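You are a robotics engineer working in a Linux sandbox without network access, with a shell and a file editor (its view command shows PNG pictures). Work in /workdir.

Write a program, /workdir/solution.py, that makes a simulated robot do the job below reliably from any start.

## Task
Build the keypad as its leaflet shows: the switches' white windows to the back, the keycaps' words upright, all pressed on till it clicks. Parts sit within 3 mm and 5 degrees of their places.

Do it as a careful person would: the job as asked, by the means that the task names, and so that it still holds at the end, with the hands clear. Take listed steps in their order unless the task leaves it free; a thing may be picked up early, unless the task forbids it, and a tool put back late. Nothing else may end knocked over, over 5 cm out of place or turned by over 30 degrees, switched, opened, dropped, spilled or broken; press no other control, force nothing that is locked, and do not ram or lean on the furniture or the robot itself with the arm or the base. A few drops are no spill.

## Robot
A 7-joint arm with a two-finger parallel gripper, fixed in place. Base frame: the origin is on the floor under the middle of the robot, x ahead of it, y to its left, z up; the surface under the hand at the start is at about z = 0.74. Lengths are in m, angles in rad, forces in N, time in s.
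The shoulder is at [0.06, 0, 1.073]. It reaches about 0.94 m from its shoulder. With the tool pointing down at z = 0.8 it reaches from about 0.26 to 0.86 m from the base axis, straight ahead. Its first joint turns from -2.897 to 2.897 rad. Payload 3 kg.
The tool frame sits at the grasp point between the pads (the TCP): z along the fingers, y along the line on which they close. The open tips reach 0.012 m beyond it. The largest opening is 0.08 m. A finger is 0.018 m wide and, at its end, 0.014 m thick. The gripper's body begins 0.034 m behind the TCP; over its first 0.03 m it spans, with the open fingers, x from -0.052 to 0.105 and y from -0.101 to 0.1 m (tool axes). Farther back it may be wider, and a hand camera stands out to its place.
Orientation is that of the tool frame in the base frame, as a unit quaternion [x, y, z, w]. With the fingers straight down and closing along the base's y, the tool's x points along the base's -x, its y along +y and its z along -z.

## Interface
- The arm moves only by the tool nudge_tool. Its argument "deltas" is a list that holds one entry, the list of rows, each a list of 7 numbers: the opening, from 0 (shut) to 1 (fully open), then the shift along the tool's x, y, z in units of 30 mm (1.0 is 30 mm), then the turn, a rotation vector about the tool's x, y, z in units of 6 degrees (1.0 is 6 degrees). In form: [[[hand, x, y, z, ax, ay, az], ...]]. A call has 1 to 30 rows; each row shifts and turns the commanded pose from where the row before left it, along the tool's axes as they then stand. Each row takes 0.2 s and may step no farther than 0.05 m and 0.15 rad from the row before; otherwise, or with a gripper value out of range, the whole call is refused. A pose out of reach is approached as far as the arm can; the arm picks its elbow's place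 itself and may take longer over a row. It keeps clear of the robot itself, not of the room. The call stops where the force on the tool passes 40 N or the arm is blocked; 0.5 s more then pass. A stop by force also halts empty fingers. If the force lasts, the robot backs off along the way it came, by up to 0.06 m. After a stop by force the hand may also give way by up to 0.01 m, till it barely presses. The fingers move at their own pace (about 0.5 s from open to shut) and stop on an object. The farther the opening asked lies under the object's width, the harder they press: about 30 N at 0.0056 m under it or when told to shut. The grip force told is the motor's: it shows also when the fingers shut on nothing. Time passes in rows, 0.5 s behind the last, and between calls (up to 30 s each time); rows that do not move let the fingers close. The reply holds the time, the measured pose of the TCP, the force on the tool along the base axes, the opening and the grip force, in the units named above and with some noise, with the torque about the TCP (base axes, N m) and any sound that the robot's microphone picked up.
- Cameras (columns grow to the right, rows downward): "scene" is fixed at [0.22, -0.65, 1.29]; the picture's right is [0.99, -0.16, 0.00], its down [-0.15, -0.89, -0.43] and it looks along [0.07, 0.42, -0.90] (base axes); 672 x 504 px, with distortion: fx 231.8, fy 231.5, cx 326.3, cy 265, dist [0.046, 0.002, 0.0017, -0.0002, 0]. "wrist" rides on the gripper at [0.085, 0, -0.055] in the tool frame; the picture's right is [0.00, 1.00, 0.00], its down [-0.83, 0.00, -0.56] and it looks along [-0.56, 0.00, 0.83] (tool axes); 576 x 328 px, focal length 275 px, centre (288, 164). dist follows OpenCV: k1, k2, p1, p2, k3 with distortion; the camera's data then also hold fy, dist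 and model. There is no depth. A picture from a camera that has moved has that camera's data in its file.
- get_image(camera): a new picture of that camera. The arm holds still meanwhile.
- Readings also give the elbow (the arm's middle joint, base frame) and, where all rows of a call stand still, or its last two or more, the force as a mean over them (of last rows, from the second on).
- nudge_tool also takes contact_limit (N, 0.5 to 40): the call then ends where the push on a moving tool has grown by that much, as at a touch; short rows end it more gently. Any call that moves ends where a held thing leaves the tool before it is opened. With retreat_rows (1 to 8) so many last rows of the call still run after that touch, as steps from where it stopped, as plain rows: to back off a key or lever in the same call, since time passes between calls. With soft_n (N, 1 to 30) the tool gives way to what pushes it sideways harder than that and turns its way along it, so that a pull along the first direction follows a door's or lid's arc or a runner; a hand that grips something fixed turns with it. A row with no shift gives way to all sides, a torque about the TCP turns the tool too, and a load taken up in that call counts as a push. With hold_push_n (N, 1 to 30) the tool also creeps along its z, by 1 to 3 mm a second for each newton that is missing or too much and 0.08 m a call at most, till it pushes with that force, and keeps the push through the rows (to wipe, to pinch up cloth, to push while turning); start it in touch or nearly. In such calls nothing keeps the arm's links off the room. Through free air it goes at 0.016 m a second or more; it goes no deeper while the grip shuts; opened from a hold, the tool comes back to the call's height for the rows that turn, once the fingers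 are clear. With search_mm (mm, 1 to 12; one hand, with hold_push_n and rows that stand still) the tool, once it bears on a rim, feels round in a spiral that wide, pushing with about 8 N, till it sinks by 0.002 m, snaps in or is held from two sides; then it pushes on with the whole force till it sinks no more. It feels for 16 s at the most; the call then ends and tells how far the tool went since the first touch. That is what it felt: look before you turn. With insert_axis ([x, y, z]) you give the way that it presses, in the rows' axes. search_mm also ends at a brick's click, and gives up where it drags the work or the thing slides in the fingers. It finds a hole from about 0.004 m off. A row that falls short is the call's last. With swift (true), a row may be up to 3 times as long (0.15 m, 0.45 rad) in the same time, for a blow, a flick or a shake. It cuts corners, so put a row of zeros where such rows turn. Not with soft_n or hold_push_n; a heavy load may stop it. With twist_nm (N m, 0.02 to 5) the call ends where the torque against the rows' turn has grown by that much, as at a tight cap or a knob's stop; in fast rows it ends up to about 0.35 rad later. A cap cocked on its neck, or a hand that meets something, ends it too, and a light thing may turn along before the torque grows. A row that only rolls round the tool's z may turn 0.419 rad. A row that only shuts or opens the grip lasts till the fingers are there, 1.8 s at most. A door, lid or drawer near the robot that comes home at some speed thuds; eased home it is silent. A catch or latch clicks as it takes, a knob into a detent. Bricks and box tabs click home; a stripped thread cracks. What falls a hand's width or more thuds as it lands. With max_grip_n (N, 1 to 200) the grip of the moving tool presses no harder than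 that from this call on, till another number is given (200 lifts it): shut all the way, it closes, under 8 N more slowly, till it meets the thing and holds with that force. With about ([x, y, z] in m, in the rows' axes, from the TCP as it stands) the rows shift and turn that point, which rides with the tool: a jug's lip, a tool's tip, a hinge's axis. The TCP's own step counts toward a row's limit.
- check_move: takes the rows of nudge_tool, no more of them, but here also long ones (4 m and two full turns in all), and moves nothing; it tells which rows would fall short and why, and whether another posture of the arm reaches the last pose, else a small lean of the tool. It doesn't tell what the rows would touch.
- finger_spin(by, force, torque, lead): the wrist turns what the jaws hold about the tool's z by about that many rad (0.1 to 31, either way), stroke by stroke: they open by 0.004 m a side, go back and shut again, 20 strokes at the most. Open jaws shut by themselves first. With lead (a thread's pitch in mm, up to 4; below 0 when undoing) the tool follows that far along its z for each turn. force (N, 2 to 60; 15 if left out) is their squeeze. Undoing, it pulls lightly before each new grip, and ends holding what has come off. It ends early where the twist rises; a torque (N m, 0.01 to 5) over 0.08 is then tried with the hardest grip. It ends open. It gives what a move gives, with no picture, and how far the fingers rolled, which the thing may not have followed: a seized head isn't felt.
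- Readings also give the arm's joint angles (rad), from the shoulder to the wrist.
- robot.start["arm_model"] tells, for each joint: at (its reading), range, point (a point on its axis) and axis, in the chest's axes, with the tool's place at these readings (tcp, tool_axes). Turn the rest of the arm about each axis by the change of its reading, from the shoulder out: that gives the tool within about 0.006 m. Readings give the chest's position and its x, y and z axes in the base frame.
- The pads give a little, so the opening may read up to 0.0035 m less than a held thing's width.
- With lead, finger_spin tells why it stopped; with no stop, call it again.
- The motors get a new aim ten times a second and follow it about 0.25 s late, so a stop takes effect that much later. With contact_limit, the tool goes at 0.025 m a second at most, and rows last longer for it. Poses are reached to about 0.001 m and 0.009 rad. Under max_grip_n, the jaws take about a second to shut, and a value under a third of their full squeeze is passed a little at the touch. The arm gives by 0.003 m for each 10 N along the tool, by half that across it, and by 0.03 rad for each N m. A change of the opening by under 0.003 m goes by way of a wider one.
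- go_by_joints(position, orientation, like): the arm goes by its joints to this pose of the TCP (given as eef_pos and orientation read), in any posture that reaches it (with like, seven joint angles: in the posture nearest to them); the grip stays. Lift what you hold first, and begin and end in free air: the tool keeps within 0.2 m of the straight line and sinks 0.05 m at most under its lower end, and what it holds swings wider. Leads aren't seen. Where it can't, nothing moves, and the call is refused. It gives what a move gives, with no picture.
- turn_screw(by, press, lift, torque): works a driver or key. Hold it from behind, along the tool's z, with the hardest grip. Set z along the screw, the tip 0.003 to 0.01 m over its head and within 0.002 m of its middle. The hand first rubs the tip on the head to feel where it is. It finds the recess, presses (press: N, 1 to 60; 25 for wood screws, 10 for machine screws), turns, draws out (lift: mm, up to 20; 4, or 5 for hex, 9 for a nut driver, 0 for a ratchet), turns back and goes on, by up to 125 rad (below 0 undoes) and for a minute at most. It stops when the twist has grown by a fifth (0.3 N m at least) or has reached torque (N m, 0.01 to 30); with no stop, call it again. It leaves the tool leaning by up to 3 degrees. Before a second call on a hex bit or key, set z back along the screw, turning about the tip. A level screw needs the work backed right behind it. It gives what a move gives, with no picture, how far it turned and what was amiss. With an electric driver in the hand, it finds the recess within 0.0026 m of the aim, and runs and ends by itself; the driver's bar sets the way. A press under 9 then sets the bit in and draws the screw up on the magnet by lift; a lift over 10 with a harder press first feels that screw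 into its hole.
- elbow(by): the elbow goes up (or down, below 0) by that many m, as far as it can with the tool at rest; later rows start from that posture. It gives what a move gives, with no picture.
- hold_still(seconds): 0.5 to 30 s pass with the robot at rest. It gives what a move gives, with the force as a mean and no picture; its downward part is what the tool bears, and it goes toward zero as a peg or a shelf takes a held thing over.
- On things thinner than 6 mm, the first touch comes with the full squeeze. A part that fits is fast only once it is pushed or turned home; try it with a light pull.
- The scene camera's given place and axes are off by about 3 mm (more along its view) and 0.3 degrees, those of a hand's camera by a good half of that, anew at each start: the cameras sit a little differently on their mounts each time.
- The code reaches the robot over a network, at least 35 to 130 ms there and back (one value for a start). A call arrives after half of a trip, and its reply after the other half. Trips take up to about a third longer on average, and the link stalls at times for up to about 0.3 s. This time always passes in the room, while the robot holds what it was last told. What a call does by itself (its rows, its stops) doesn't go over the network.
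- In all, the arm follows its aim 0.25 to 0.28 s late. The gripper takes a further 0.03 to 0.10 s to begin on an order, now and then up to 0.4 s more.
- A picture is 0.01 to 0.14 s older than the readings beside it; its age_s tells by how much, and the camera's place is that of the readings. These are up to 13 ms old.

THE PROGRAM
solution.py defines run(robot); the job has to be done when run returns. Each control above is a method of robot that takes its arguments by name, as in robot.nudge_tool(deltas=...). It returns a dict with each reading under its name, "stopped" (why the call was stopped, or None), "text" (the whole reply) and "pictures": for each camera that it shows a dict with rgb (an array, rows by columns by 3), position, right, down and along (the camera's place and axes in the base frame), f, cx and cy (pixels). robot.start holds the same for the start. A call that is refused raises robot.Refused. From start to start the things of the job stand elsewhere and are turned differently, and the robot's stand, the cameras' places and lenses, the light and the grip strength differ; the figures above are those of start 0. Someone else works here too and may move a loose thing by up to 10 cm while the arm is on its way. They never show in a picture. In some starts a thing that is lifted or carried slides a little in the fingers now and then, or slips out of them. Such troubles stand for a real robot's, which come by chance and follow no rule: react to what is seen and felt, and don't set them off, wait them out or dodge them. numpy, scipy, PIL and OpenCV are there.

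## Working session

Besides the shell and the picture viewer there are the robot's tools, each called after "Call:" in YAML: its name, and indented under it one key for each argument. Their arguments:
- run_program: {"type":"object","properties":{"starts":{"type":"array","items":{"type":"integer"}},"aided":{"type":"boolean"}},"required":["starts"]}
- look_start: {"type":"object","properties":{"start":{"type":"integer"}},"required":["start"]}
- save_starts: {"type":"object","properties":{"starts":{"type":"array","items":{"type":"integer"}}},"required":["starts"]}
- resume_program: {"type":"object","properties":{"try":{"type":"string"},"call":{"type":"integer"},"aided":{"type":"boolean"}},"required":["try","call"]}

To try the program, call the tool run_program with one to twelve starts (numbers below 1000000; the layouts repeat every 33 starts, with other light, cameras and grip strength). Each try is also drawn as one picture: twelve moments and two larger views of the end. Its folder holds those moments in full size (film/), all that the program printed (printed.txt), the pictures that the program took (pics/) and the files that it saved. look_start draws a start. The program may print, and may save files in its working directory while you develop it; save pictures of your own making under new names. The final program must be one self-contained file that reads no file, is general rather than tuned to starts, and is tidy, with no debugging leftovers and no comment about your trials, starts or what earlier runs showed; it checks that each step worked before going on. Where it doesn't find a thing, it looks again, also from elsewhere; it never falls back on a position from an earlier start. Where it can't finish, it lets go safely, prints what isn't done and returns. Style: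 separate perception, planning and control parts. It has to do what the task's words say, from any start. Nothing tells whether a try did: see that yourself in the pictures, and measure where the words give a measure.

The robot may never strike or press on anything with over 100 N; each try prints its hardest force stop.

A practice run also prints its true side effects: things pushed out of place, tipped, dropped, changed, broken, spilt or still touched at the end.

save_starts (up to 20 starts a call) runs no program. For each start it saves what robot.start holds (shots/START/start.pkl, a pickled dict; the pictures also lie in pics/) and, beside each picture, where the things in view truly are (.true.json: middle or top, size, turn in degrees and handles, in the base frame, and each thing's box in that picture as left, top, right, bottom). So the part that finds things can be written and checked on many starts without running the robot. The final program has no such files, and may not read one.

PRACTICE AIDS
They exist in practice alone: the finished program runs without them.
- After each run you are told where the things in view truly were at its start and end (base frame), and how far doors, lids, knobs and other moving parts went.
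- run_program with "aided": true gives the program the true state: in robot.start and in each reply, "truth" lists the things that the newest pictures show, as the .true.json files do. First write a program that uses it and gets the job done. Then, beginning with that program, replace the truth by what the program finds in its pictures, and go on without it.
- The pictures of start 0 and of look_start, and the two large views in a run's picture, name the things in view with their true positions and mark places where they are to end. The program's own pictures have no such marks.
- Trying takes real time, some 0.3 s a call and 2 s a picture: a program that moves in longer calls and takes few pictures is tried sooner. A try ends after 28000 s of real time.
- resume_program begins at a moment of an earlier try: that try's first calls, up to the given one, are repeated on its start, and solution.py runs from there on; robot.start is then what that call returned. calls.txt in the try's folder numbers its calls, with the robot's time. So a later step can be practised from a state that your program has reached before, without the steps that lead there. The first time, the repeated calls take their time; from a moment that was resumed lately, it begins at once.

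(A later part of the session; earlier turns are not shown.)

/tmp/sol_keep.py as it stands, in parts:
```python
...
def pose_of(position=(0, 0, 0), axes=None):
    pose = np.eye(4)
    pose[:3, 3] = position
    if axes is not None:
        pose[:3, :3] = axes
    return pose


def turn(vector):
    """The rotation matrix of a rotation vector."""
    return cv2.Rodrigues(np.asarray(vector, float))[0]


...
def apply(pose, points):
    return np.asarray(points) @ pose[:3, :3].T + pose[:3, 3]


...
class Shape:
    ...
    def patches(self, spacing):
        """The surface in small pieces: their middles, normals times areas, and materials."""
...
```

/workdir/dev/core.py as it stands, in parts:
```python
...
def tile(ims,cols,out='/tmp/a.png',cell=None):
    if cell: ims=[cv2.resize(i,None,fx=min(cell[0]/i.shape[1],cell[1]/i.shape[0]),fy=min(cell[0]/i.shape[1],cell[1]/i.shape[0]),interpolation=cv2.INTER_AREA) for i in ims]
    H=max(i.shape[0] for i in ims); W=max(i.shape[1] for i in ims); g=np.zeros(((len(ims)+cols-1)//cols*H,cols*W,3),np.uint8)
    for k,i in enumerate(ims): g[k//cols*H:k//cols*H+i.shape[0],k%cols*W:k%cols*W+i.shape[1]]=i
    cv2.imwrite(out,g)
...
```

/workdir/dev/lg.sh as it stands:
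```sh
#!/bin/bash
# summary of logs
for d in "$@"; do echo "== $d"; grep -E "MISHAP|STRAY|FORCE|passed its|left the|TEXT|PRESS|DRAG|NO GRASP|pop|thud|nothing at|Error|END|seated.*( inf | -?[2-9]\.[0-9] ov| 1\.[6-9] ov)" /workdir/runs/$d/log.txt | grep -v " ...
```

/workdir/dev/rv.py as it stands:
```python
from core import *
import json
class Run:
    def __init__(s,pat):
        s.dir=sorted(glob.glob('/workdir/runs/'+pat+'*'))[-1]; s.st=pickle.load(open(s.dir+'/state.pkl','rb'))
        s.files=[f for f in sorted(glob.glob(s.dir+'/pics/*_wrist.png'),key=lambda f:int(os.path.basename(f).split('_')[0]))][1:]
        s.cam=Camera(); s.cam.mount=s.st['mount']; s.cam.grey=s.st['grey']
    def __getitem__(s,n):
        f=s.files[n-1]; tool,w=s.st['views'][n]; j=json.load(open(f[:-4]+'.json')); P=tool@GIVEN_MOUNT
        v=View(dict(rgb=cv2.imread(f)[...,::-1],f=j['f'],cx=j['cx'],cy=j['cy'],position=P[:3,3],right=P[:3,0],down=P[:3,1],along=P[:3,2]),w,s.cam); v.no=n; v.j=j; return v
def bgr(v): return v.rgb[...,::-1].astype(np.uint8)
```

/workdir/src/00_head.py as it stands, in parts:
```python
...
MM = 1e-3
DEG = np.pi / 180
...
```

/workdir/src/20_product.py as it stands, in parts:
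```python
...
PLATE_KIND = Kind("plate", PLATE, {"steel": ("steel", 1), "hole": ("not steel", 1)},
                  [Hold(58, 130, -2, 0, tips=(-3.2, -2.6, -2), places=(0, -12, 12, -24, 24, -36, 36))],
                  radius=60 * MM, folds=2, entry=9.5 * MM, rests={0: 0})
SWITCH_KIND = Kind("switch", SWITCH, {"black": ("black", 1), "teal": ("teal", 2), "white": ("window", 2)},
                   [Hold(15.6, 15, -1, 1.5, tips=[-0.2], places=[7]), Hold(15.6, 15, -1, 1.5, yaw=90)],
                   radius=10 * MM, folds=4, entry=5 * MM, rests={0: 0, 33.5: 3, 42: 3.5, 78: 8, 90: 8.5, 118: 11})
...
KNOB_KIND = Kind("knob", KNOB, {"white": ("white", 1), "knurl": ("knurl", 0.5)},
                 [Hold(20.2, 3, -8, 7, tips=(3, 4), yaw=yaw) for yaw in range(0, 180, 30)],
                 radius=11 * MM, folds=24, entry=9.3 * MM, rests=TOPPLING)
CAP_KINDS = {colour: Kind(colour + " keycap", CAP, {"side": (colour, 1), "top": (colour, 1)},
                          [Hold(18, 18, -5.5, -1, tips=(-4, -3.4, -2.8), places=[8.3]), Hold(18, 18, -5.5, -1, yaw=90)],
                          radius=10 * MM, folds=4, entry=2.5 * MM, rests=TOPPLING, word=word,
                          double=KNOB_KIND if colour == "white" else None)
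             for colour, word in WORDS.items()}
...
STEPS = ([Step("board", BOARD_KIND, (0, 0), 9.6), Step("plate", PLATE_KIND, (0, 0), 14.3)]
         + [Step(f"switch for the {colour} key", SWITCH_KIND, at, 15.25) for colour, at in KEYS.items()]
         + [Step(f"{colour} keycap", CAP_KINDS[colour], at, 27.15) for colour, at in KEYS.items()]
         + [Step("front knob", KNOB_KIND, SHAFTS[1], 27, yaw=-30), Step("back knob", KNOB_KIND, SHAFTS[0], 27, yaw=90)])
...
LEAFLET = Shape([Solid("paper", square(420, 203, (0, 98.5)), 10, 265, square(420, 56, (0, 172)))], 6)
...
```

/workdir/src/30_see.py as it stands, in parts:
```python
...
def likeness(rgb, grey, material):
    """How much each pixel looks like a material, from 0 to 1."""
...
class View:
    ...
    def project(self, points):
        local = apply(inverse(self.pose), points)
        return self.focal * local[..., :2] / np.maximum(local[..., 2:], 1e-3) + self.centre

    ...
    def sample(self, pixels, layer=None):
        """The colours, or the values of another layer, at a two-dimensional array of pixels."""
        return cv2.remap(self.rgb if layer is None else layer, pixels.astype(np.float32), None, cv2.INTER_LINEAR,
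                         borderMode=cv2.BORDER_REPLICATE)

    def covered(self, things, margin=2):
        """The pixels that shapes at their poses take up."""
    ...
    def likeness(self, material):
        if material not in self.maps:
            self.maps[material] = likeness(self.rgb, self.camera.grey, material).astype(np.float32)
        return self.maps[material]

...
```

Call:
run_program:
  starts: [70,71,72,74,75,84,87,58]

```text
start 70: the program ran to its end; ended at 221 s after 116 calls; force stops 0; side effects: none; picture: runs/035_start70/film.png
truly, at the start (base frame, m): keypad board middle [0.32, 0.394, 0.751], turned 111.0 degrees; switch plate middle [0.698, 0.466, 0.754], turned -45.0 degrees; key switch middle [0.465, 0.437, 0.755], turned 77.0 degrees; red keycap middle [0.788, 0.214, 0.751], turned 135.0 degrees; key switch middle [0.375, 0.56, 0.749], turned 52.0 degrees; green keycap middle [0.863, 0.315, 0.745], turned -166.0 degrees; key switch middle [0.513, 0.247, 0.749], turned -148.0 degrees; yellow keycap middle [0.815, 0.284, 0.745], turned 68.0 degrees; key switch middle [0.31, 0.584, 0.749], turned 61.0 degrees; blue keycap middle [0.591, 0.196, 0.75], turned 65.0 degrees; key switch middle [0.514, 0.437, 0.749], turned 127.0 degrees; white keycap middle [0.809, 0.351, 0.745], turned 133.0 degrees; key switch middle [0.463, 0.635, 0.748], turned -123.0 degrees; purple keycap middle [0.761, 0.314, 0.745], turned 113.0 degrees; key switch middle [0.422, 0.305, 0.749], turned -79.0 degrees; orange keycap middle [0.567, 0.046, 0.745], turned -111.0 degrees
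truly, at the end (base frame, m): keypad board middle [0.541, 0.322, 0.769], turned -45.0 degrees; switch plate middle [0.698, 0.466, 0.754], turned -45.0 degrees; key switch middle [0.465, 0.437, 0.755], turned 77.0 degrees; red keycap middle [0.788, 0.214, 0.751], turned 135.0 degrees; key switch middle [0.375, 0.56, 0.749], turned 52.0 degrees; green keycap middle [0.863, 0.315, 0.745], turned -166.0 degrees; key switch middle [0.513, 0.247, 0.749], turned -148.0 degrees; yellow keycap middle [0.815, 0.284, 0.745], turned 68.0 degrees; key switch middle [0.31, 0.584, 0.749], turned 61.0 degrees; blue keycap middle [0.591, 0.196, 0.75], turned 65.0 degrees; key switch middle [0.514, 0.437, 0.749], turned 127.0 degrees; white keycap middle [0.809, 0.351, 0.745], turned 133.0 degrees; key switch middle [0.463, 0.635, 0.748], turned -123.0 degrees; purple keycap middle [0.761, 0.314, 0.745], turned 113.0 degrees; key switch middle [0.422, 0.305, 0.749], turned -79.0 degrees; orange keycap middle [0.567, 0.046, 0.745], turned -111.0 degrees
Trouble: the board is no longer as it was seen.
^^^^^^^^^^^^^^^^^^^^^^^^^^^^^^^^^^^^^^^^^^^^^^^^^^^^^^^^^^^^^^^^^^^^^^^^^^^^^^^^^^^^^^^^^^^^^^^^^^
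  File "solution.py", line 1849, in new
    if after: after(r, *a, **k)
              ~~~~~^^^^^^^^^^^^
  File "solution.py", line 1874, in _grasp
    else: L('  grasp', 'MOUNTS' if g.mounts else 'rest %.0f' % (best_rest(kind, g.hold, g.grip)[0] / DEG), 'hold', kind.holds.index(g.hold), 'r %.3f' % kin.polar(g.tool)[1], 'twist %.0f lean %.0f pitch %.0f askew %.0f open %.1f' % (kin.polar(g.tool)[3] / DEG, 180 - tilt_of(g.tool) / DEG, 180 - tilt_of(g.grip) / DEG, np.linalg.norm(step_between(pose @ g.hold.frame @ g.grip, g.tool)[3:]) / DEG, (g.opening - g.hold.width) * 1e3), 'tip', apply(g.grip, (0, 0, TIP))[[0, 2]] * 1e3)
                                                                ~~~~~~~~~~~~~~~~~~~~~~~~~~~~~~~~~~~^~~~~
TypeError: unsupported operand type(s) for /: 'NoneType' and 'float'

start 71: the program ran to its end; ended at 3550 s after 1444 calls; force stops 0; side effects: none; picture: runs/035_start71/film.png
truly, at the start (base frame, m): keypad board middle [0.58, 0.617, 0.759], turned -42.0 degrees; switch plate middle [0.694, 0.489, 0.754], turned -43.0 degrees; key switch middle [0.505, 0.301, 0.749], turned -16.0 degrees; red keycap middle [0.836, 0.388, 0.745], turned -109.0 degrees; key switch middle [0.301, 0.514, 0.749], turned 72.0 degrees; green keycap middle [0.727, 0.209, 0.751], turned 3.0 degrees; key switch middle [0.452, 0.469, 0.755], turned -108.0 degrees; yellow keycap middle [0.565, 0.148, 0.745], turned 1.0 degrees; key switch middle [0.453, 0.277, 0.749], turned 176.0 degrees; blue keycap middle [0.595, 0.183, 0.745], turned 106.0 degrees; key switch middle [0.375, 0.576, 0.749], turned 173.0 degrees; white keycap middle [0.564, 0.255, 0.745], turned 97.0 degrees; key switch middle [0.417, 0.315, 0.749], turned -74.0 degrees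; purple keycap middle [0.853, 0.336, 0.745], turned -110.0 degrees; key switch middle [0.593, 0.521, 0.748], turned -117.0 degrees; orange keycap middle [0.633, 0.241, 0.748], turned 143.0 degrees
truly, at the end (base frame, m): keypad board middle [0.576, 0.357, 0.769], turned -45.0 degrees; switch plate middle [0.576, 0.357, 0.764], turned -45.0 degrees; key switch middle [0.573, 0.383, 0.768], turned -45.0 degrees; red keycap middle [0.527, 0.384, 0.779], turned -45.0 degrees; key switch middle [0.542, 0.368, 0.768], turned -45.0 degrees; green keycap middle [0.727, 0.209, 0.751], turned 3.0 degrees; yellow keycap middle [0.565, 0.148, 0.745], turned 1.0 degrees; key switch middle [0.588, 0.368, 0.768], turned -45.0 degrees; blue keycap middle [0.595, 0.183, 0.745], turned 106.0 degrees; key switch middle [0.573, 0.337, 0.768], turned -45.0 degrees; white keycap middle [0.557, 0.399, 0.779], turned -45.0 degrees; key switch middle [0.558, 0.353, 0.768], turned -45.0 degrees; purple keycap middle [0.853, 0.336, 0.745], turned -110.0 degrees; orange keycap middle [0.633, 0.241, 0.748], turned 143.0 degrees; knurled knob middle [0.482, 0.35, 0.748], turned -89.0 degrees; knurled knob middle [0.764, 0.395, 0.748], turned -38.0 degrees
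Trouble: the fingers do not hold the board as they should.
Trouble: the white keycap does not show in its seat.
Trouble: the fingers do not hold the white keycap as they should.
Trouble: the white keycap is no longer as it was seen.
Trouble: the fingers do not hold the white keycap as they should.
Trouble: no white keycap is to be seen.
Trouble: no white keycap is to be seen.
Trouble: no white keycap is to be seen.
Trouble: the white keycap is no longer as it was seen.
Trouble: no white keycap is to be seen.
Trouble: no white keycap is to be seen.
Not done: white keycap, green keycap, purple keycap, yellow keycap, orange keycap, blue keycap, front knob, back knob

start 72: the program ran to its end; ended at 162 s after 93 calls; force stops 0; side effects: none; picture: runs/035_start72/film.png
truly, at the start (base frame, m): keypad board middle [0.815, -0.105, 0.765], turned -10.0 degrees; switch plate middle [0.86, -0.097, 0.754], turned -88.0 degrees; key switch middle [0.464, -0.089, 0.749], turned 109.0 degrees; red keycap middle [0.84, -0.213, 0.745], turned 179.0 degrees; key switch middle [0.506, 0.08, 0.749], turned -163.0 degrees; green keycap middle [0.846, -0.271, 0.745], turned -48.0 degrees; key switch middle [0.68, 0.009, 0.749], turned 179.0 degrees; yellow keycap middle [0.769, -0.226, 0.75], turned 138.0 degrees; key switch middle [0.559, 0.015, 0.749], turned 26.0 degrees; blue keycap middle [0.476, -0.237, 0.745], turned -94.0 degrees; key switch middle [0.582, -0.065, 0.749], turned -71.0 degrees; white keycap middle [0.513, -0.351, 0.745], turned 77.0 degrees; key switch middle [0.826, 0.181, 0.755], turned 80.0 degrees; purple keycap middle [0.683, -0.256, 0.751], turned -128.0 degrees; key switch middle [0.761, 0.107, 0.755], turned 31.0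 degrees; orange keycap middle [0.516, -0.128, 0.745], turned -79.0 degrees
truly, at the end (base frame, m): keypad board middle [0.66, -0.105, 0.769], turned -90.0 degrees; switch plate middle [0.86, -0.095, 0.754], turned -88.0 degrees; key switch middle [0.464, -0.089, 0.749], turned 109.0 degrees; red keycap middle [0.84, -0.213, 0.745], turned 179.0 degrees; key switch middle [0.506, 0.08, 0.749], turned -163.0 degrees; green keycap middle [0.846, -0.271, 0.745], turned -48.0 degrees; key switch middle [0.68, 0.009, 0.749], turned 179.0 degrees; yellow keycap middle [0.769, -0.226, 0.75], turned 138.0 degrees; key switch middle [0.559, 0.015, 0.749], turned 26.0 degrees; blue keycap middle [0.476, -0.237, 0.745], turned -94.0 degrees; key switch middle [0.582, -0.065, 0.749], turned -71.0 degrees; white keycap middle [0.513, -0.351, 0.745], turned 77.0 degrees; key switch middle [0.826, 0.181, 0.755], turned 80.0 degrees; purple keycap middle [0.683, -0.256, 0.751], turned -128.0 degrees; key switch middle [0.761, 0.107, 0.755], turned 31.0 degrees; orange keycap middle [0.516, -0.128, 0.745], turned -79.0 degrees
^^^^^^^^^^^^^^^^^^^^^^^^^^^^^^^^^^^^^^^^^^^^^^^^^^^^^^^^^^^^^^^^^^^^^^^^^^^^^^^^^^^^^^^^^^^^^^^^^^
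  File "solution.py", line 1849, in new
    if after: after(r, *a, **k)
              ~~~~~^^^^^^^^^^^^
  File "solution.py", line 1874, in _grasp
    else: L('  grasp', 'MOUNTS' if g.mounts else 'rest %.0f' % (best_rest(kind, g.hold, g.grip)[0] / DEG), 'hold', kind.holds.index(g.hold), 'r %.3f' % kin.polar(g.tool)[1], 'twist %.0f lean %.0f pitch %.0f askew %.0f open %.1f' % (kin.polar(g.tool)[3] / DEG, 180 - tilt_of(g.tool) / DEG, 180 - tilt_of(g.grip) / DEG, np.linalg.norm(step_between(pose @ g.hold.frame @ g.grip, g.tool)[3:]) / DEG, (g.opening - g.hold.width) * 1e3), 'tip', apply(g.grip, (0, 0, TIP))[[0, 2]] * 1e3)
                                                                ~~~~~~~~~~~~~~~~~~~~~~~~~~~~~~~~~~~^~~~~
TypeError: unsupported operand type(s) for /: 'NoneType' and 'float'

start 74: the program ran to its end; ended at 1768 s after 873 calls; force stops 0; side effects: none; picture: runs/035_start74/film.png
truly, at the start (base frame, m): keypad board middle [0.593, 0.393, 0.764], turned 133.0 degrees; switch plate middle [0.7, 0.414, 0.754], turned -45.0 degrees; red keycap middle [0.616, -0.05, 0.745], turned -168.0 degrees; key switch middle [0.439, 0.287, 0.749], turned 11.0 degrees; green keycap middle [0.511, 0.159, 0.745], turned 152.0 degrees; key switch middle [0.601, 0.136, 0.749], turned 87.0 degrees; yellow keycap middle [0.764, 0.135, 0.751], turned 47.0 degrees; blue keycap middle [0.779, 0.33, 0.745], turned 153.0 degrees; white keycap middle [0.631, 0.086, 0.745], turned -99.0 degrees; purple keycap middle [0.571, 0.167, 0.745], turned 158.0 degrees; orange keycap middle [0.682, 0.151, 0.751], turned 161.0 degrees; knurled knob middle [0.719, 0.275, 0.748], turned -162.0 degrees; keypad base middle [0.576, 0.286, 0.756], turned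 -45.0 degrees
truly, at the end (base frame, m): keypad board middle [0.575, 0.285, 0.769], turned -45.0 degrees; switch plate middle [0.576, 0.285, 0.764], turned -45.0 degrees; red keycap middle [0.526, 0.311, 0.779], turned -45.0 degrees; green keycap middle [0.542, 0.296, 0.779], turned -45.0 degrees; yellow keycap middle [0.557, 0.28, 0.779], turned -45.0 degrees; blue keycap middle [0.573, 0.265, 0.779], turned -45.0 degrees; white keycap middle [0.556, 0.326, 0.779], turned -45.0 degrees; purple keycap middle [0.572, 0.311, 0.779], turned -45.0 degrees; orange keycap middle [0.587, 0.296, 0.779], turned -45.0 degrees; knurled knob middle [0.597, 0.241, 0.779], turned 121.0 degrees; knurled knob middle [0.619, 0.264, 0.779], turned 104.0 degrees; keypad base middle [0.576, 0.285, 0.756], turned -45.0 degrees; plate rest middle [0.67, 0.381, 0.747], turned -45.0 degrees; switch rack middle [0.482, 0.456, 0.746], turned -45.0 degrees; keycap board middle [0.753, 0.18, 0.743], turned -45.0 degrees; keypad leaflet middle [0.825, 0.527, 0.873], turned -43.0 degrees
Trouble: the arm was stopped on its way.
Trouble: the arm was stopped on its way.
Trouble: the knob is no longer as it was seen.
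The keypad is built.

start 75: the program ran to its end; ended at 1436 s after 724 calls; force stops 0; side effects: none; picture: runs/035_start75/film.png
truly, at the start (base frame, m): keypad board middle [0.748, -0.208, 0.765], turned 143.0 degrees; switch plate middle [0.809, -0.154, 0.754], turned -90.0 degrees; key switch middle [0.532, -0.232, 0.749], turned -101.0 degrees; red keycap middle [0.5, -0.053, 0.745], turned 106.0 degrees; key switch middle [0.724, 0.154, 0.749], turned -35.0 degrees; green keycap middle [0.738, -0.34, 0.751], turned -160.0 degrees; key switch middle [0.532, 0.11, 0.749], turned -71.0 degrees; yellow keycap middle [0.606, -0.412, 0.751], turned -135.0 degrees; key switch middle [0.582, 0.136, 0.749], turned -55.0 degrees; blue keycap middle [0.424, -0.276, 0.745], turned -152.0 degrees; key switch middle [0.83, 0.011, 0.749], turned 105.0 degrees; white keycap middle [0.441, -0.398, 0.745], turned 131.0 degrees; key switch middle [0.616, -0.014, 0.755], turned -173.0 degrees; purple keycap middle [0.541, -0.358, 0.745], turned -77.0 degrees; key switch middle [0.788, -0.01, 0.755], turned 49.0 degrees; orange keycap middle [0.643, -0.263, 0.745], turned -147.0 degrees
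truly, at the end (base frame, m): keypad board middle [0.602, -0.153, 0.769], turned -93.0 degrees; switch plate middle [0.602, -0.153, 0.764], turned -93.0 degrees; red keycap middle [0.589, -0.098, 0.779], turned -93.0 degrees; green keycap middle [0.588, -0.12, 0.779], turned -92.0 degrees; yellow keycap middle [0.587, -0.142, 0.779], turned -93.0 degrees; blue keycap middle [0.586, -0.164, 0.779], turned -93.0 degrees; white keycap middle [0.621, -0.111, 0.779], turned -93.0 degrees; purple keycap middle [0.62, -0.133, 0.779], turned -94.0 degrees; orange keycap middle [0.618, -0.155, 0.779], turned -93.0 degrees; knurled knob middle [0.584, -0.198, 0.779], turned 72.0 degrees; knurled knob middle [0.616, -0.2, 0.779], turned 9.0 degrees; keypad base middle [0.602, -0.153, 0.756], turned -93.0 degrees; plate rest middle [0.747, -0.151, 0.747], turned -90.0 degrees; switch rack middle [0.685, 0.03, 0.746], turned -90.0 degrees; keycap board middle [0.66, -0.355, 0.743], turned -90.0 degrees; keypad leaflet middle [0.954, -0.188, 0.873], turned -90.0 degrees
Trouble: the board does not show in its seat.
The keypad is built.

start 84: the program ran to its end; ended at 199 s after 113 calls; force stops 0; side effects: none; picture: runs/035_start84/film.png
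truly, at the start (base frame, m): keypad board middle [0.652, 0.479, 0.765], turned -56.0 degrees; switch plate middle [0.716, 0.498, 0.754], turned -45.0 degrees; key switch middle [0.644, 0.604, 0.749], turned -127.0 degrees; red keycap middle [0.717, 0.23, 0.751], turned 69.0 degrees; key switch middle [0.449, 0.437, 0.755], turned 70.0 degrees; green keycap middle [0.737, 0.274, 0.751], turned -102.0 degrees; key switch middle [0.543, 0.23, 0.749], turned 114.0 degrees; yellow keycap middle [0.728, 0.361, 0.75], turned -40.0 degrees; key switch middle [0.511, 0.308, 0.749], turned 56.0 degrees; blue keycap middle [0.806, 0.422, 0.745], turned -3.0 degrees; key switch middle [0.423, 0.304, 0.749], turned -177.0 degrees; white keycap middle [0.679, 0.118, 0.745], turned 102.0 degrees; key switch middle [0.33, 0.504, 0.749], turned 40.0 degrees; purple keycap middle [0.594, 0.224, 0.745], turned 107.0 degrees; key switch middle [0.648, 0.269, 0.755], turned -1.0 degrees; orange keycap middle [0.761, 0.345, 0.751], turned -52.0 degrees
truly, at the end (base frame, m): keypad board middle [0.576, 0.357, 0.769], turned -45.0 degrees; switch plate middle [0.716, 0.498, 0.754], turned -45.0 degrees; key switch middle [0.644, 0.604, 0.749], turned -127.0 degrees; red keycap middle [0.717, 0.23, 0.751], turned 69.0 degrees; key switch middle [0.449, 0.437, 0.755], turned 70.0 degrees; green keycap middle [0.737, 0.274, 0.751], turned -102.0 degrees; key switch middle [0.543, 0.23, 0.749], turned 114.0 degrees; yellow keycap middle [0.728, 0.361, 0.75], turned -40.0 degrees; key switch middle [0.511, 0.308, 0.749], turned 56.0 degrees; blue keycap middle [0.806, 0.422, 0.745], turned -3.0 degrees; key switch middle [0.424, 0.31, 0.749], turned -170.0 degrees; white keycap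 middle [0.679, 0.118, 0.745], turned 102.0 degrees; key switch middle [0.33, 0.504, 0.749], turned 40.0 degrees; purple keycap middle [0.594, 0.224, 0.745], turned 107.0 degrees; key switch middle [0.648, 0.269, 0.755], turned -1.0 degrees; orange keycap middle [0.761, 0.345, 0.751], turned -52.0 degrees
^^^^^^^^^^^^^^^^^^^^^^^^^^^^^^^^^^^^^^^^^^^^^^^^^^^^^^^^^^^^^^^^^^^^^^^^^^^^^^^^^^^^^^^^^^^^^^^^^^
  File "solution.py", line 1849, in new
    if after: after(r, *a, **k)
              ~~~~~^^^^^^^^^^^^
  File "solution.py", line 1874, in _grasp
    else: L('  grasp', 'MOUNTS' if g.mounts else 'rest %.0f' % (best_rest(kind, g.hold, g.grip)[0] / DEG), 'hold', kind.holds.index(g.hold), 'r %.3f' % kin.polar(g.tool)[1], 'twist %.0f lean %.0f pitch %.0f askew %.0f open %.1f' % (kin.polar(g.tool)[3] / DEG, 180 - tilt_of(g.tool) / DEG, 180 - tilt_of(g.grip) / DEG, np.linalg.norm(step_between(pose @ g.hold.frame @ g.grip, g.tool)[3:]) / DEG, (g.opening - g.hold.width) * 1e3), 'tip', apply(g.grip, (0, 0, TIP))[[0, 2]] * 1e3)
                                                                ~~~~~~~~~~~~~~~~~~~~~~~~~~~~~~~~~~~^~~~~
TypeError: unsupported operand type(s) for /: 'NoneType' and 'float'

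start 87: the program ran to its end; ended at 2239 s after 1102 calls; force stops 0; side effects: none; picture: runs/035_start87/film.png
truly, at the start (base frame, m): keypad board middle [0.456, 0.601, 0.751], turned 45.0 degrees; switch plate middle [0.752, 0.463, 0.754], turned -45.0 degrees; key switch middle [0.596, 0.184, 0.749], turned -115.0 degrees; red keycap middle [0.823, 0.249, 0.751], turned 40.0 degrees; key switch middle [0.595, 0.456, 0.749], turned 102.0 degrees; green keycap middle [0.796, 0.321, 0.751], turned 121.0 degrees; key switch middle [0.398, 0.449, 0.755], turned 170.0 degrees; yellow keycap middle [0.5, 0.243, 0.745], turned 15.0 degrees; key switch middle [0.564, 0.266, 0.749], turned 133.0 degrees; blue keycap middle [0.798, 0.136, 0.751], turned 56.0 degrees; key switch middle [0.536, 0.588, 0.755], turned 2.0 degrees; white keycap middle [0.769, 0.293, 0.751], turned 126.0 degrees; key switch middle [0.556, 0.516, 0.755], turned -90.0 degrees; purple keycap middle [0.886, 0.294, 0.745], turned -16.0 degrees; key switch middle [0.721, 0.278, 0.749], turned -12.0 degrees; orange keycap middle [0.835, 0.349, 0.745], turned 27.0 degrees
truly, at the end (base frame, m): keypad board middle [0.61, 0.321, 0.769], turned -44.0 degrees; switch plate middle [0.611, 0.321, 0.764], turned -44.0 degrees; red keycap middle [0.561, 0.347, 0.779], turned -44.0 degrees; green keycap middle [0.576, 0.331, 0.779], turned -44.0 degrees; yellow keycap middle [0.592, 0.316, 0.779], turned -44.0 degrees; blue keycap middle [0.608, 0.301, 0.779], turned -45.0 degrees; white keycap middle [0.591, 0.362, 0.779], turned -44.0 degrees; purple keycap middle [0.607, 0.347, 0.779], turned -44.0 degrees; orange keycap middle [0.622, 0.331, 0.779], turned -44.0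 degrees; knurled knob middle [0.632, 0.277, 0.779], turned 75.0 degrees; knurled knob middle [0.654, 0.3, 0.779], turned -27.0 degrees; keypad base middle [0.611, 0.321, 0.756], turned -44.0 degrees; plate rest middle [0.705, 0.421, 0.747], turned -45.0 degrees; switch rack middle [0.503, 0.482, 0.746], turned -46.0 degrees; keycap board middle [0.788, 0.216, 0.743], turned -45.0 degrees; keypad leaflet middle [0.863, 0.57, 0.873], turned -47.0 degrees
Trouble: the switch is no longer as it was seen.
Trouble: the switch does not show in its seat.
Trouble: the arm was stopped on its way.
Trouble: the arm was stopped on its way.
The keypad is built.

start 58: the program ran to its end; ended at 163 s after 89 calls; force stops 0; side effects: none; picture: runs/035_start58/film.png
truly, at the start (base frame, m): keypad board middle [0.707, -0.074, 0.765], turned 49.0 degrees; switch plate middle [0.759, -0.054, 0.754], turned -90.0 degrees; key switch middle [0.669, 0.217, 0.749], turned 99.0 degrees; red keycap middle [0.352, -0.246, 0.745], turned 3.0 degrees; key switch middle [0.637, 0.051, 0.749], turned 7.0 degrees; green keycap middle [0.656, -0.209, 0.751], turned 153.0 degrees; key switch middle [0.575, 0.146, 0.754], turned -172.0 degrees; yellow keycap middle [0.777, 0.104, 0.745], turned -169.0 degrees; key switch middle [0.482, 0.066, 0.749], turned 97.0 degrees; blue keycap middle [0.454, -0.196, 0.745], turned -175.0 degrees; key switch middle [0.484, -0.087, 0.749], turned 45.0 degrees; white keycap middle [0.423, -0.001, 0.745], turned 91.0 degrees; key switch middle [0.471, 0.009, 0.749], turned -130.0 degrees; purple keycap middle [0.399, -0.091, 0.745], turned -154.0 degrees; key switch middle [0.653, 0.267, 0.749], turned 143.0 degrees; orange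 keycap middle [0.747, -0.265, 0.745], turned 80.0 degrees
truly, at the end (base frame, m): keypad board middle [0.56, -0.055, 0.769], turned -90.0 degrees; switch plate middle [0.761, -0.055, 0.754], turned -94.0 degrees; key switch middle [0.669, 0.217, 0.749], turned 99.0 degrees; red keycap middle [0.352, -0.246, 0.745], turned 3.0 degrees; key switch middle [0.637, 0.051, 0.749], turned 7.0 degrees; green keycap middle [0.656, -0.209, 0.751], turned 153.0 degrees; key switch middle [0.575, 0.146, 0.754], turned -172.0 degrees; yellow keycap middle [0.777, 0.104, 0.745], turned -169.0 degrees; key switch middle [0.482, 0.066, 0.749], turned 97.0 degrees; blue keycap middle [0.454, -0.196, 0.745], turned -175.0 degrees; key switch middle [0.484, -0.087, 0.749], turned 45.0 degrees; white keycap middle [0.423, -0.001, 0.745], turned 91.0 degrees; key switch middle [0.471, 0.009, 0.749], turned -130.0 degrees; purple keycap middle [0.399, -0.091, 0.745], turned -154.0 degrees; key switch middle [0.653, 0.267, 0.749], turned 143.0 degrees; orange keycap middle [0.747, -0.265, 0.745], turned 80.0 degrees
^^^^^^^^^^^^^^^^^^^^^^^^^^^^^^^^^^^^^^^^^^^^^^^^^^^^^^^^^^^^^^^^^^^^^^^^^^^^^^^^^^^^^^^^^^^^^^^^^^
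  File "solution.py", line 1849, in new
    if after: after(r, *a, **k)
              ~~~~~^^^^^^^^^^^^
  File "solution.py", line 1874, in _grasp
    else: L('  grasp', 'MOUNTS' if g.mounts else 'rest %.0f' % (best_rest(kind, g.hold, g.grip)[0] / DEG), 'hold', kind.holds.index(g.hold), 'r %.3f' % kin.polar(g.tool)[1], 'twist %.0f lean %.0f pitch %.0f askew %.0f open %.1f' % (kin.polar(g.tool)[3] / DEG, 180 - tilt_of(g.tool) / DEG, 180 - tilt_of(g.grip) / DEG, np.linalg.norm(step_between(pose @ g.hold.frame @ g.grip, g.tool)[3:]) / DEG, (g.opening - g.hold.width) * 1e3), 'tip', apply(g.grip, (0, 0, TIP))[[0, 2]] * 1e3)
                                                                ~~~~~~~~~~~~~~~~~~~~~~~~~~~~~~~~~~~^~~~~
TypeError: unsupported operand type(s) for /: 'NoneType' and 'float'
```

```bash
cd /workdir; W=190 dev/lg.sh 035_start74 035_start75 035_start87; grep -n "STEP white" -A32 runs/035_start71/log.txt | cut -c1-200 | head -60
```

```text
== 035_start74
[ 228  418s p60]   nothing at [439.39 285.31 751.  ]
[ 273  516s p66]    FORCE [0.5423, 0.2971, 0.7897] [-3.5, -1.5, 9.3]
[ 274  518s p66]   PRESSED True
[ 327  622s p78]    stopped stopped in row 7: the held thing left the tool; the commanded pose is now the measured one [0.5628, 0.2768, 0.7934] [-0.3, -0.3, 0.6]
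[ 327  622s p78] MISHAP the arm was stopped on its way [0.5628, 0.2768, 0.7934] w 0.0
[ 349  662s p87]   STRAY lead [-12. -31.  36.] found
[ 353  676s p89]   seated switch for the yellow key 1.9 ov 0.78 kp [575.9 285.1 752. ] yaw -45.0 tilt 0.0
[ 357  688s p89]    FORCE [0.5582, 0.282, 0.7894] [-2.6, -2.0, 9.0]
[ 358  690s p89]   PRESSED True
[ 502  991s p117]   nothing at [849.58 297.29 756.  ]
[ 506 1003s p119]   nothing at [717.95 276.77 756.  ]
[ 644 1290s p146]    stopped stopped in row 26: the held thing left the tool; the commanded pose is now the measured one [0.666, 0.2531, 0.8225] [-0.5, 0.4, -0.6]
[ 644 1290s p146] MISHAP the arm was stopped on its way [0.666, 0.2531, 0.8225] w 0.0001
[ 665 1329s p155]   STRAY lead [98.   25.   -3.01] found
[ 764 1550s p174] MISHAP the knob is no longer as it was seen [0.7183, 0.277, 0.7922] w 0.0274
[ 873 1767s p199] END real 1142
search 3 picks 25 surveys 6 joints 2
== 035_start75
[  58  126s p18]    FORCE [0.6017, -0.1628, 0.7708] [0.1, -5.6, 8.0]
[  66  138s p21] MISHAP the board does not show in its seat [0.6404, -0.1554, 0.8315] w 0.0802
[  94  186s p33]   STRAY lead [-12.   2.   6.] found
[ 118  235s p45]   NO GRASP
[ 118  235s p45]   NO GRASP
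[ 118  235s p45]   DRAG
[ 175  345s p60]   nothing at [ 586.84 -165.35  746.  ]
[ 175  345s p60]   STRAY lead [ 13. -15.  -6.] not found
[ 177  352s p61]   nothing at [584.72 -94.13 746.  ]
[ 177  352s p61]   STRAY lead [-58. -21.  -6.] not found
[ 467  913s p117]   nothing at [ 779.59 -323.61  756.  ]
[ 662 1318s p157]   nothing at [ 441.05 -397.97  746.  ]
[ 724 1436s p171] END real 944
search 4 picks 21 surveys 4 joints 3
== 035_start87
[ 101  178s p30]   NO GRASP
[ 101  178s p30]   NO GRASP
[ 101  178s p30]   DRAG
[ 105  195s p30]    FORCE [0.7467, 0.4596, 0.7706] [1.7, 1.2, 9.1]
[ 163  294s p45]   nothing at [591.5  317.06 746.  ]
[ 163  294s p45]   STRAY lead [-11. -17.  -6.] not found
[ 167  314s p47]   STRAY lead [  6. -70.  -6.] found
[ 201  383s p51]   seated switch for the red key 1.6 ov 0.66 kp [611.5 320.3 752. ] yaw -44.7 tilt 0.0
[ 206  396s p51]   PRESSED True
[ 217  422s p56] MISHAP the switch is no longer as it was seen [0.7284, 0.2747, 0.7894] w 0.0228
[ 239  460s p65]   nothing at [590.24 308.73 746.  ]
[ 239  460s p65]   STRAY lead [ -7. -23.  -6.] not found
[ 241  466s p66]   nothing at [729.   269.72 752.  ]
[ 241  466s p66]   STRAY lead [119.  47.  -0.] not found
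[ 306  593s p76]    FORCE [0.5832, 0.3263, 0.781] [-4.2, -1.0, 9.4]
[ 312  603s p78]   seated switch for the green key 3.8 ov 0.64 kp [610.9 320.3 752. ] yaw -44.5 tilt 0.0
[ 314  606s p79]   seated switch for the green key 3.7 ov 0.66 kp [610.8 320.5 752. ] yaw -44.5 tilt 0.0
[ 319  618s p79]   PRESSED False
[ 324  626s p81]   seated switch for the green key 3.3 ov 0.62 kp [610.8 320.4 752. ] yaw -44.5 tilt 0.0
[ 326  630s p82]   seated switch for the green key 3.4 ov 0.60 kp [610.8 320.5 752. ] yaw -44.5 tilt 0.0
[ 326  630s p82] MISHAP the switch does not show in its seat [0.6348, 0.3412, 0.8307] w 0.0799
[ 346  666s p91]   STRAY lead [-34. -17.  18.] found
[ 374  731s p95]    stopped stopped in row 14: the held thing left the tool; the commanded pose is now the measured one [0.5173, 0.3234, 0.8183] [0.7, -0.5, 1.5]
[ 374  731s p95] MISHAP the arm was stopped on its way [0.5173, 0.3234, 0.8183] w 0.0001
[ 397  771s p104]   nothing at [647.07 364.49 746.  ]
[ 397  771s p104]   STRAY lead [-5.   57.   -6.01] not found
[ 431  858s p111]    stopped stopped in row 9: the held thing left the tool; the commanded pose is now the measured one [0.5797, 0.2582, 0.8205] [-0.3, -0.5, 0.2]
[ 431  858s p111] MISHAP the arm was stopped on its way [0.5797, 0.2582, 0.8205] w 0.0001
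[ 453  899s p120]   nothing at [609.04 298.44 746.  ]
[ 453  899s p120]   STRAY lead [ 14.   -17.    -6.01] not found
[ 455  905s p121]   nothing at [572.69 325.63 746.  ]
[ 455  905s p121]   STRAY lead [-31.   -23.    -6.01] not found
[ 589 1190s p143]    HEARD pop [0.6116, 0.3423, 0.7794]
[ 594 1198s p145]   seated switch for the purple key 1.8 ov 0.67 kp [610.8 320.3 752. ] yaw -44.4 tilt 0.0
[ 598 1211s p145]    FORCE [0.6072, 0.3474, 0.7897] [-4.3, -2.6, 9.7]
[ 599 1213s p145]   PRESSED True
[ 862 1760s p197]   NO GRASP
[ 862 1760s p197]   NO GRASP
[ 862 1760s p197]   DRAG
[1026 2105s p228]   nothing at [766.92 293.78 751.  ]
[1102 2239s p242] END real 1458
search 3 picks 33 surveys 7 joints 3
193:[ 475  914s p115] STEP white keycap real 563
194-[ 479  923s p117]   seen white keycap [116, 117] [482.  349.6 752.4] yaw -42.0 tilt 50.1 edge 0.37 ov 0.74 word 0.42 0.28 belief -2.10
195-[ 479  923s p117]   nothing at [481.15 350.48 756.  ]
196-[ 481  933s p118]   nothing at [762.76 396.05 756.  ]
197-[ 485  942s p120]   seen white keycap [119, 120] [563.4 255.7 745.9] yaw 97.4 tilt 0.0 edge 0.64 ov 0.73 word 0.88 0.45 belief 1.95
198-[ 485  942s p120]   grasp MOUNTS hold 0 r 0.567 twist 70 lean 0 pitch 0 askew 0 open 7.0 tip [ 8.3 -4. ]
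199-[ 487  949s p121]   fit pick [121] score 0.81 moved [-0.7  -0.08  0.07 -1.5  -2.44 -0.25]
200-[ 487  949s p121]   fit pick [119, 120, 121] score 0.66 moved [ 0.04 -0.07 -0.47  0.   -0.    0.02]
201-[ 494  958s p121]   picked w 17.4 off [-0.28  0.    0.22]
202-[ 496  964s p122]   fit follow_keypad [122] score 0.71 moved [ 0.07 -0.23  0.   -0.   -0.    0.07]
203-[ 496  964s p122]   fit regard_held [122] score 0.80 moved [ 0.31  0.3   0.    0.    0.04 -0.  ]
204-[ 504  976s p122]    HEARD snap [0.5628, 0.3928, 0.7877]
205-[ 504  976s p122]   creep -0.4,-0.3,3.6(0,-0,-0.1) -0.2,-0.2,2.4(1,1,-0.1) 0.3,-0.1,1.6(1,1,0.7) 0.4,0.1,1.0(1,0,1.2) 0.7,0.1,0.0(1,1,0.7)
206-[ 504  976s p122]   let go [562.8 392.8 787.7] yaw 134.5 tilt 179.9 F [1.68 0.11 0.71]
207-[ 510  985s p124]   fit follow_keypad [123, 124] score 0.60 moved [ 0.02  0.24  0.   -0.    0.   -0.07]
208-[ 510  985s p124]   fit rise_of [123, 124] score 0.71 moved [ 0.25 -0.11  0.77  1.64  2.39  0.78]
209-[ 510  985s p124]   seated white keycap inf ov 0.12 kp [575.7 357.3 752. ] yaw -45.3 tilt 0.0
210-[ 512  991s p125]   fit follow_keypad [123, 124, 125] score 0.61 moved [-0.    0.02  0.   -0.    0.   -0.04]
211-[ 512  991s p125]   fit rise_of [123, 124, 125] score 0.71 moved [ 0.19 -0.23  0.84  1.87  1.14  0.49]
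212-[ 512  991s p125]   seated white keycap inf ov 0.01 kp [575.7 357.3 752. ] yaw -45.3 tilt 0.0
213-[ 512  991s p125] MISHAP the white keycap does not show in its seat [0.5975, 0.3789, 0.8327] w 0.0801 q [0.342, 0.672, 0.298, 1.773, -0.276, 0.74, 0.003]
214-[ 531 1025s p133]   fit follow_keypad [132, 133] score 0.61 moved [-0.11  0.    0.   -0.    0.    0.01]
215-[ 531 1025s p133] survey [126, 127, 128, 129, 130, 131] keypad [575.6 357.3 752. ] yaw -45.3 tilt 0.0 leaflet [  2. 252.   0.] yaw -0.0 tilt 0.0
216:[ 531 1025s p133] STEP white keycap real 642
217-[ 533 1035s p134]   seen white keycap [132, 133, 134] [558.9 413.2 750.6] yaw 135.1 tilt 0.0 edge 0.74 ov 0.02 word 0.17 0.24 belief -0.71
218-[ 533 1035s p134]   nothing at [565.35 420.34 761.  ]
219-[ 533 1035s p134]   STRAY lead [-52.    37.     8.99] not found
220-[ 535 1043s p135]   seen white keycap [132, 133, 135] [553.5 385.7 779.7] yaw -57.0 tilt 83.4 edge 0.22 ov 0.20 word 0.25 0.29 belief -0.75
221-[ 535 1043s p135]   nothing at [554.6  395.66 782.  ]
222-[ 535 1043s p135]   STRAY lead [-42.    12.    29.99] not found
223-[ 539 1059s p137]   seen white keycap [136, 137] [482.3 351.1 751. ] yaw -62.4 tilt 100.7 edge 0.48 ov 0.87 word 0.00 0.00 belief -0.93
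224-[ 539 1059s p137]   nothing at [481.15 350.48 756.  ]
225-[ 543 1074s p138]   nothing at [762.76 396.05 756.  ]
226-[ 548 1084s p140]   seen white keycap [139, 140] [833.   67.1 752. ] yaw -138.7 tilt 59.1 edge 0.47 ov -0.34 word 0.22 0.37 belief -0.79
227-[ 548 1084s p140]   nothing at [857.68  76.07 746.  ]
228-[ 551 1097s p141]   nothing at [246.81 819.51 746.  ]
229-[ 569 1128s p149]   fit follow_keypad [148, 149] score 0.62 moved [ 0.02 -0.06  0.   -0.    0.    0.03]
230-[ 569 1128s p149] survey [142, 143, 144, 145, 146, 147] keypad [575.6 357.3 752. ] yaw -45.3 tilt 0.0 leaflet [  2. 252.   0.] yaw -0.0 tilt 0.0
231-[ 571 1138s p150]   seen white keycap [148, 149, 150] [559.7 413.2 749.1] yaw 44.2 tilt 0.0 edge 0.48 ov 0.19 word 0.00 0.08 belief -1.39
232-[ 571 1138s p150]   nothing at [565.31 423.11 755.  ]
233-[ 571 1138s p150]   STRAY lead [-54.    39.     2.99] not found
234-[ 573 1146s p151]   seen white keycap [148, 149, 151] [550.4 389.3 785.3] yaw -107.4 tilt 47.0 edge 0.36 ov 0.42 word 0.18 0.09 belief 0.52
235-[ 575 1160s p152]   seen white keycap [148, 149, 151, 152] [549.3 393.4 786.9] yaw 59.1 tilt 68.0 edge 0.29 ov 0.36 word 0.22 0.04 belief 0.18
236-[ 577 1174s p153]   seen white keycap [148, 149, 151, 152, 153] [555.2 388.2 772.2] yaw 81.8 tilt 84.3 edge 0.24 ov 0.22 word 0.37 0.11 belief -0.04
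237-[ 577 1174s p153]   nothing at [553.85 396.3  779.  ]
238-[ 577 1174s p153]   STRAY lead [-43.    12.    26.99] not found
239-[ 582 1200s p155]   seen white keycap [154, 155] [482.  350.8 750.8] yaw -121.1 tilt 110.3 edge 0.50 ov 0.88 word 0.00 0.00 belief -0.65
240-[ 582 1200s p155]   nothing at [481.15 350.48 756.  ]
241-[ 585 1214s p156]   nothing at [765.59 396.04 756.  ]
242-[ 588 1221s p157]   nothing at [587.61 450.48 746.  ]
243-[ 605 1246s p165]   fit follow_keypad [164, 165] score 0.63 moved [-0.   -0.    0.   -0.    0.    0.01]
244-[ 605 1246s p165] survey [158, 159, 160, 161, 162, 163] keypad [575.6 357.3 752. ] yaw -45.3 tilt 0.0 leaflet [  2. 252.   0.] yaw -0.0 tilt 0.0
245-[ 607 1255s p166]   seen white keycap [164, 165, 166] [561.1 411.8 756.6] yaw 21.2 tilt 110.6 edge 0.67 ov 0.40 word 0.40 0.10 belief 1.68
246-[ 607 1255s p166]   STRAY lead [-53.    39.     2.99] found
247-[ 607 1255s p166]   grasp rest 90 hold 0 r 0.660 twist 6 lean 3 pitch 108 askew 10 open 10.1 tip [  5.63 -10.88]
248-[ 609 1269s p167]   fit pick [167] score 0.31 moved [-0.13 -0.2  -1.04  1.2   1.3  -0.74]
--
254:[ 631 1303s p175] STEP white keycap real 842
255-[ 633 1312s p176]   seen white keycap [174, 175, 176] [546.7 382.4 790.7] yaw -7.4 tilt 77.0 edge 0.29 ov 0.25 word 0.28 0.42 belief -1.00
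256-[ 633 1312s p176]   nothing at [543.95 376.62 797.  ]
```

```bash
cd /workdir/dev; python - <<'E'
from rv import *
R=Run('035_start71'); print(R.cam.grey)
ims=[]
for n in (123,124,125):
    v=R[n]; ims.append(bgr(v)); 
for n in (123,124,125):
    v=R[n]; ims.append(cv2.cvtColor(np.uint8(v.likeness('white')*255),cv2.COLOR_GRAY2BGR))
    p=v.project(apply(R.st['keypad']@STEPS[10].seat,(3e-3,4e-3,5.5e-3))).astype(int); print(v.rgb[p[1]-2:p[1]+3,p[0]-2:p[0]+3].mean((0,1)), np.median(v.rgb,(0,1)))
tile(ims,3)
E
```

```text
[112.2  119.   113.92]
[176.   176.04 164.  ] [ 86. 107. 118.]
[136.52 136.16 126.  ] [102. 112. 109.]
[106.64 106.84  97.2 ] [ 99. 111. 115.]
```

View /tmp/a.png

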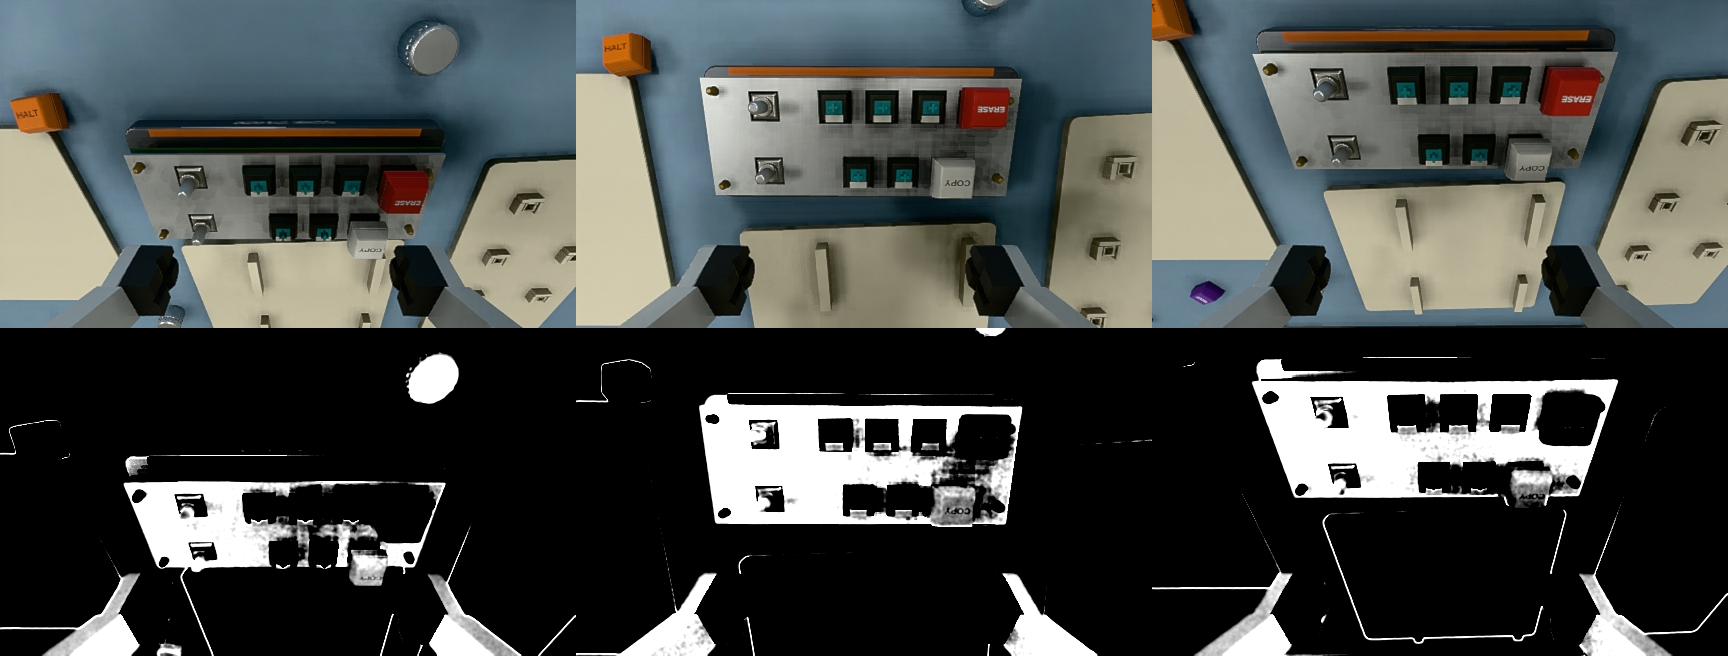

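```bash
cd /workdir/dev; cat > t8.py <<'E'
from rv import *
import re
def cool(v):
    rgb=(v.rgb/v.camera.grey/np.median(v.rgb[...,1]/v.camera.grey[1])).astype(np.float32)
    r,g,b=np.log(cv2.GaussianBlur(rgb,(0,0),.8)+.06).transpose(2,0,1); return b-.7*g-.3*r, r+b-2*g
for d in sorted(glob.glob('/workdir/runs/0[23]*')):
    if not os.path.exists(d+'/state.pkl') or not os.path.exists(d+'/log.txt'): continue
    try: R=Run(os.path.basename(d)); R[7]
    except Exception: continue
    log=open(d+'/log.txt').read(); m=re.search(r'survey (\[.*?\])',log)
    if not m: continue
    cs=[]
    for n in eval(m.group(1)):
        v=R[n]; c,_=cool(v); k=cv2.erode(np.uint8((v.likeness('cream')>.5)&v.clear&~v.covered([(LEAFLET,R.st['leaflet'])])),np.ones((7,7)))>0; cs.append(c[k])
    cs=np.concatenate(cs); out='%s cream %s'%(d[-11:],np.round(np.percentile(cs,[2,50,98]),3).tolist())
    for name,kind,mat in (('white keycap',CAP_KINDS['white'],None),('knob',KNOB_KIND,'white'),('switch',SWITCH_KIND,'white'),('plate',PLATE_KIND,'steel')):
        vals=[]
        for m in list(re.finditer(r'seen %s (\[.*?\]) \[(.*?)\] yaw (\S+) tilt 0\.\d edge (\S+) .*belief [1-9]'%name,log))[:3]:
            P=pose_of(np.array(m.group(2).split(),float)*MM,turn(Z*float(m.group(3))*DEG))
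            pts,nm,ms=kind.shape.patches(1*MM if kind.small else 5*MM); pts=pts[(nm[:,2]>0)&((ms==mat) if mat else (ms=='top'))]; pts=pts[np.abs(pts[:,:2]-pts[:,:2].mean(0)).max(1)<(.07 if name=='plate' else .005 if name!='switch' else .0011)]
            for n in eval(m.group(1)):
                v=R[n]; vals.append(np.median(v.sample(v.project(apply(P,pts))[None],cool(v)[0])))
        if vals: out+=' %s %.3f..%.3f'%(name[:5],min(vals),max(vals))
    print(out)
E
python t8.py 2>&1 | tail -30
```

```text
025_start56 cream [-0.199, -0.117, -0.097] white -0.025..-0.023 switc -0.041..-0.008 plate -0.013..0.020
025_start58 cream [-0.232, -0.122, -0.096]
026_start67 cream [-0.177, -0.113, -0.095]
026_start69 cream [-0.163, -0.115, -0.102]
026_start74 cream [-0.187, -0.12, -0.104]
026_start75 cream [-0.186, -0.108, -0.081]
030_start67 cream [-0.174, -0.113, -0.095]
030_start69 cream [-0.169, -0.115, -0.102] white -0.027..-0.026 knob -0.001..0.023 switc -0.033..-0.008 plate -0.012..0.016
033_start67 cream [-0.176, -0.119, -0.102] switc -0.047..-0.017 plate -0.019..0.016
033_start70 cream [-0.149, -0.102, -0.077] switc -0.016..0.013 plate -0.002..0.028
033_start71 cream [-0.204, -0.127, -0.108] switc -0.051..-0.026 plate -0.020..-0.008
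033_start72 cream [-0.208, -0.13, -0.105] switc -0.044..-0.027 plate -0.019..0.023
033_start74 cream [-0.175, -0.12, -0.105] switc -0.038..-0.013 plate -0.016..0.015
033_start75 cream [-0.184, -0.107, -0.067] switc -0.023..-0.004 plate -0.006..0.023
033_start84 cream [-0.159, -0.12, -0.099] plate -0.014..0.012
033_start87 cream [-0.2, -0.121, -0.101]
034_start58 cream [-0.234, -0.122, -0.095]
034_start67 cream [-0.178, -0.121, -0.104]
034_start69 cream [-0.175, -0.123, -0.108]
034_start70 cream [-0.154, -0.109, -0.084]
034_start75 cream [-0.18, -0.106, -0.068]
034_start87 cream [-0.202, -0.128, -0.107]
035_start58 cream [-0.221, -0.117, -0.091] plate -0.021..0.023
035_start70 cream [-0.155, -0.109, -0.084] plate -0.008..0.020
035_start71 cream [-0.215, -0.137, -0.072] white -0.039..-0.039 switc -0.060..-0.018 plate -0.029..-0.019
035_start72 cream [-0.207, -0.13, -0.105] plate -0.019..0.020
035_start74 cream [-0.172, -0.115, -0.1] white -0.020..-0.019 knob -0.004..0.041 switc -0.049..-0.013 plate -0.012..0.019
035_start75 cream [-0.183, -0.107, -0.068] white -0.016..-0.012 knob -0.004..0.037 switc -0.025..-0.002 plate -0.011..0.023
035_start84 cream [-0.158, -0.118, -0.097]
035_start87 cream [-0.223, -0.125, -0.103] white -0.036..-0.018 knob -0.025..0.027 switc -0.434..-0.015 plate -0.022..0.030
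```

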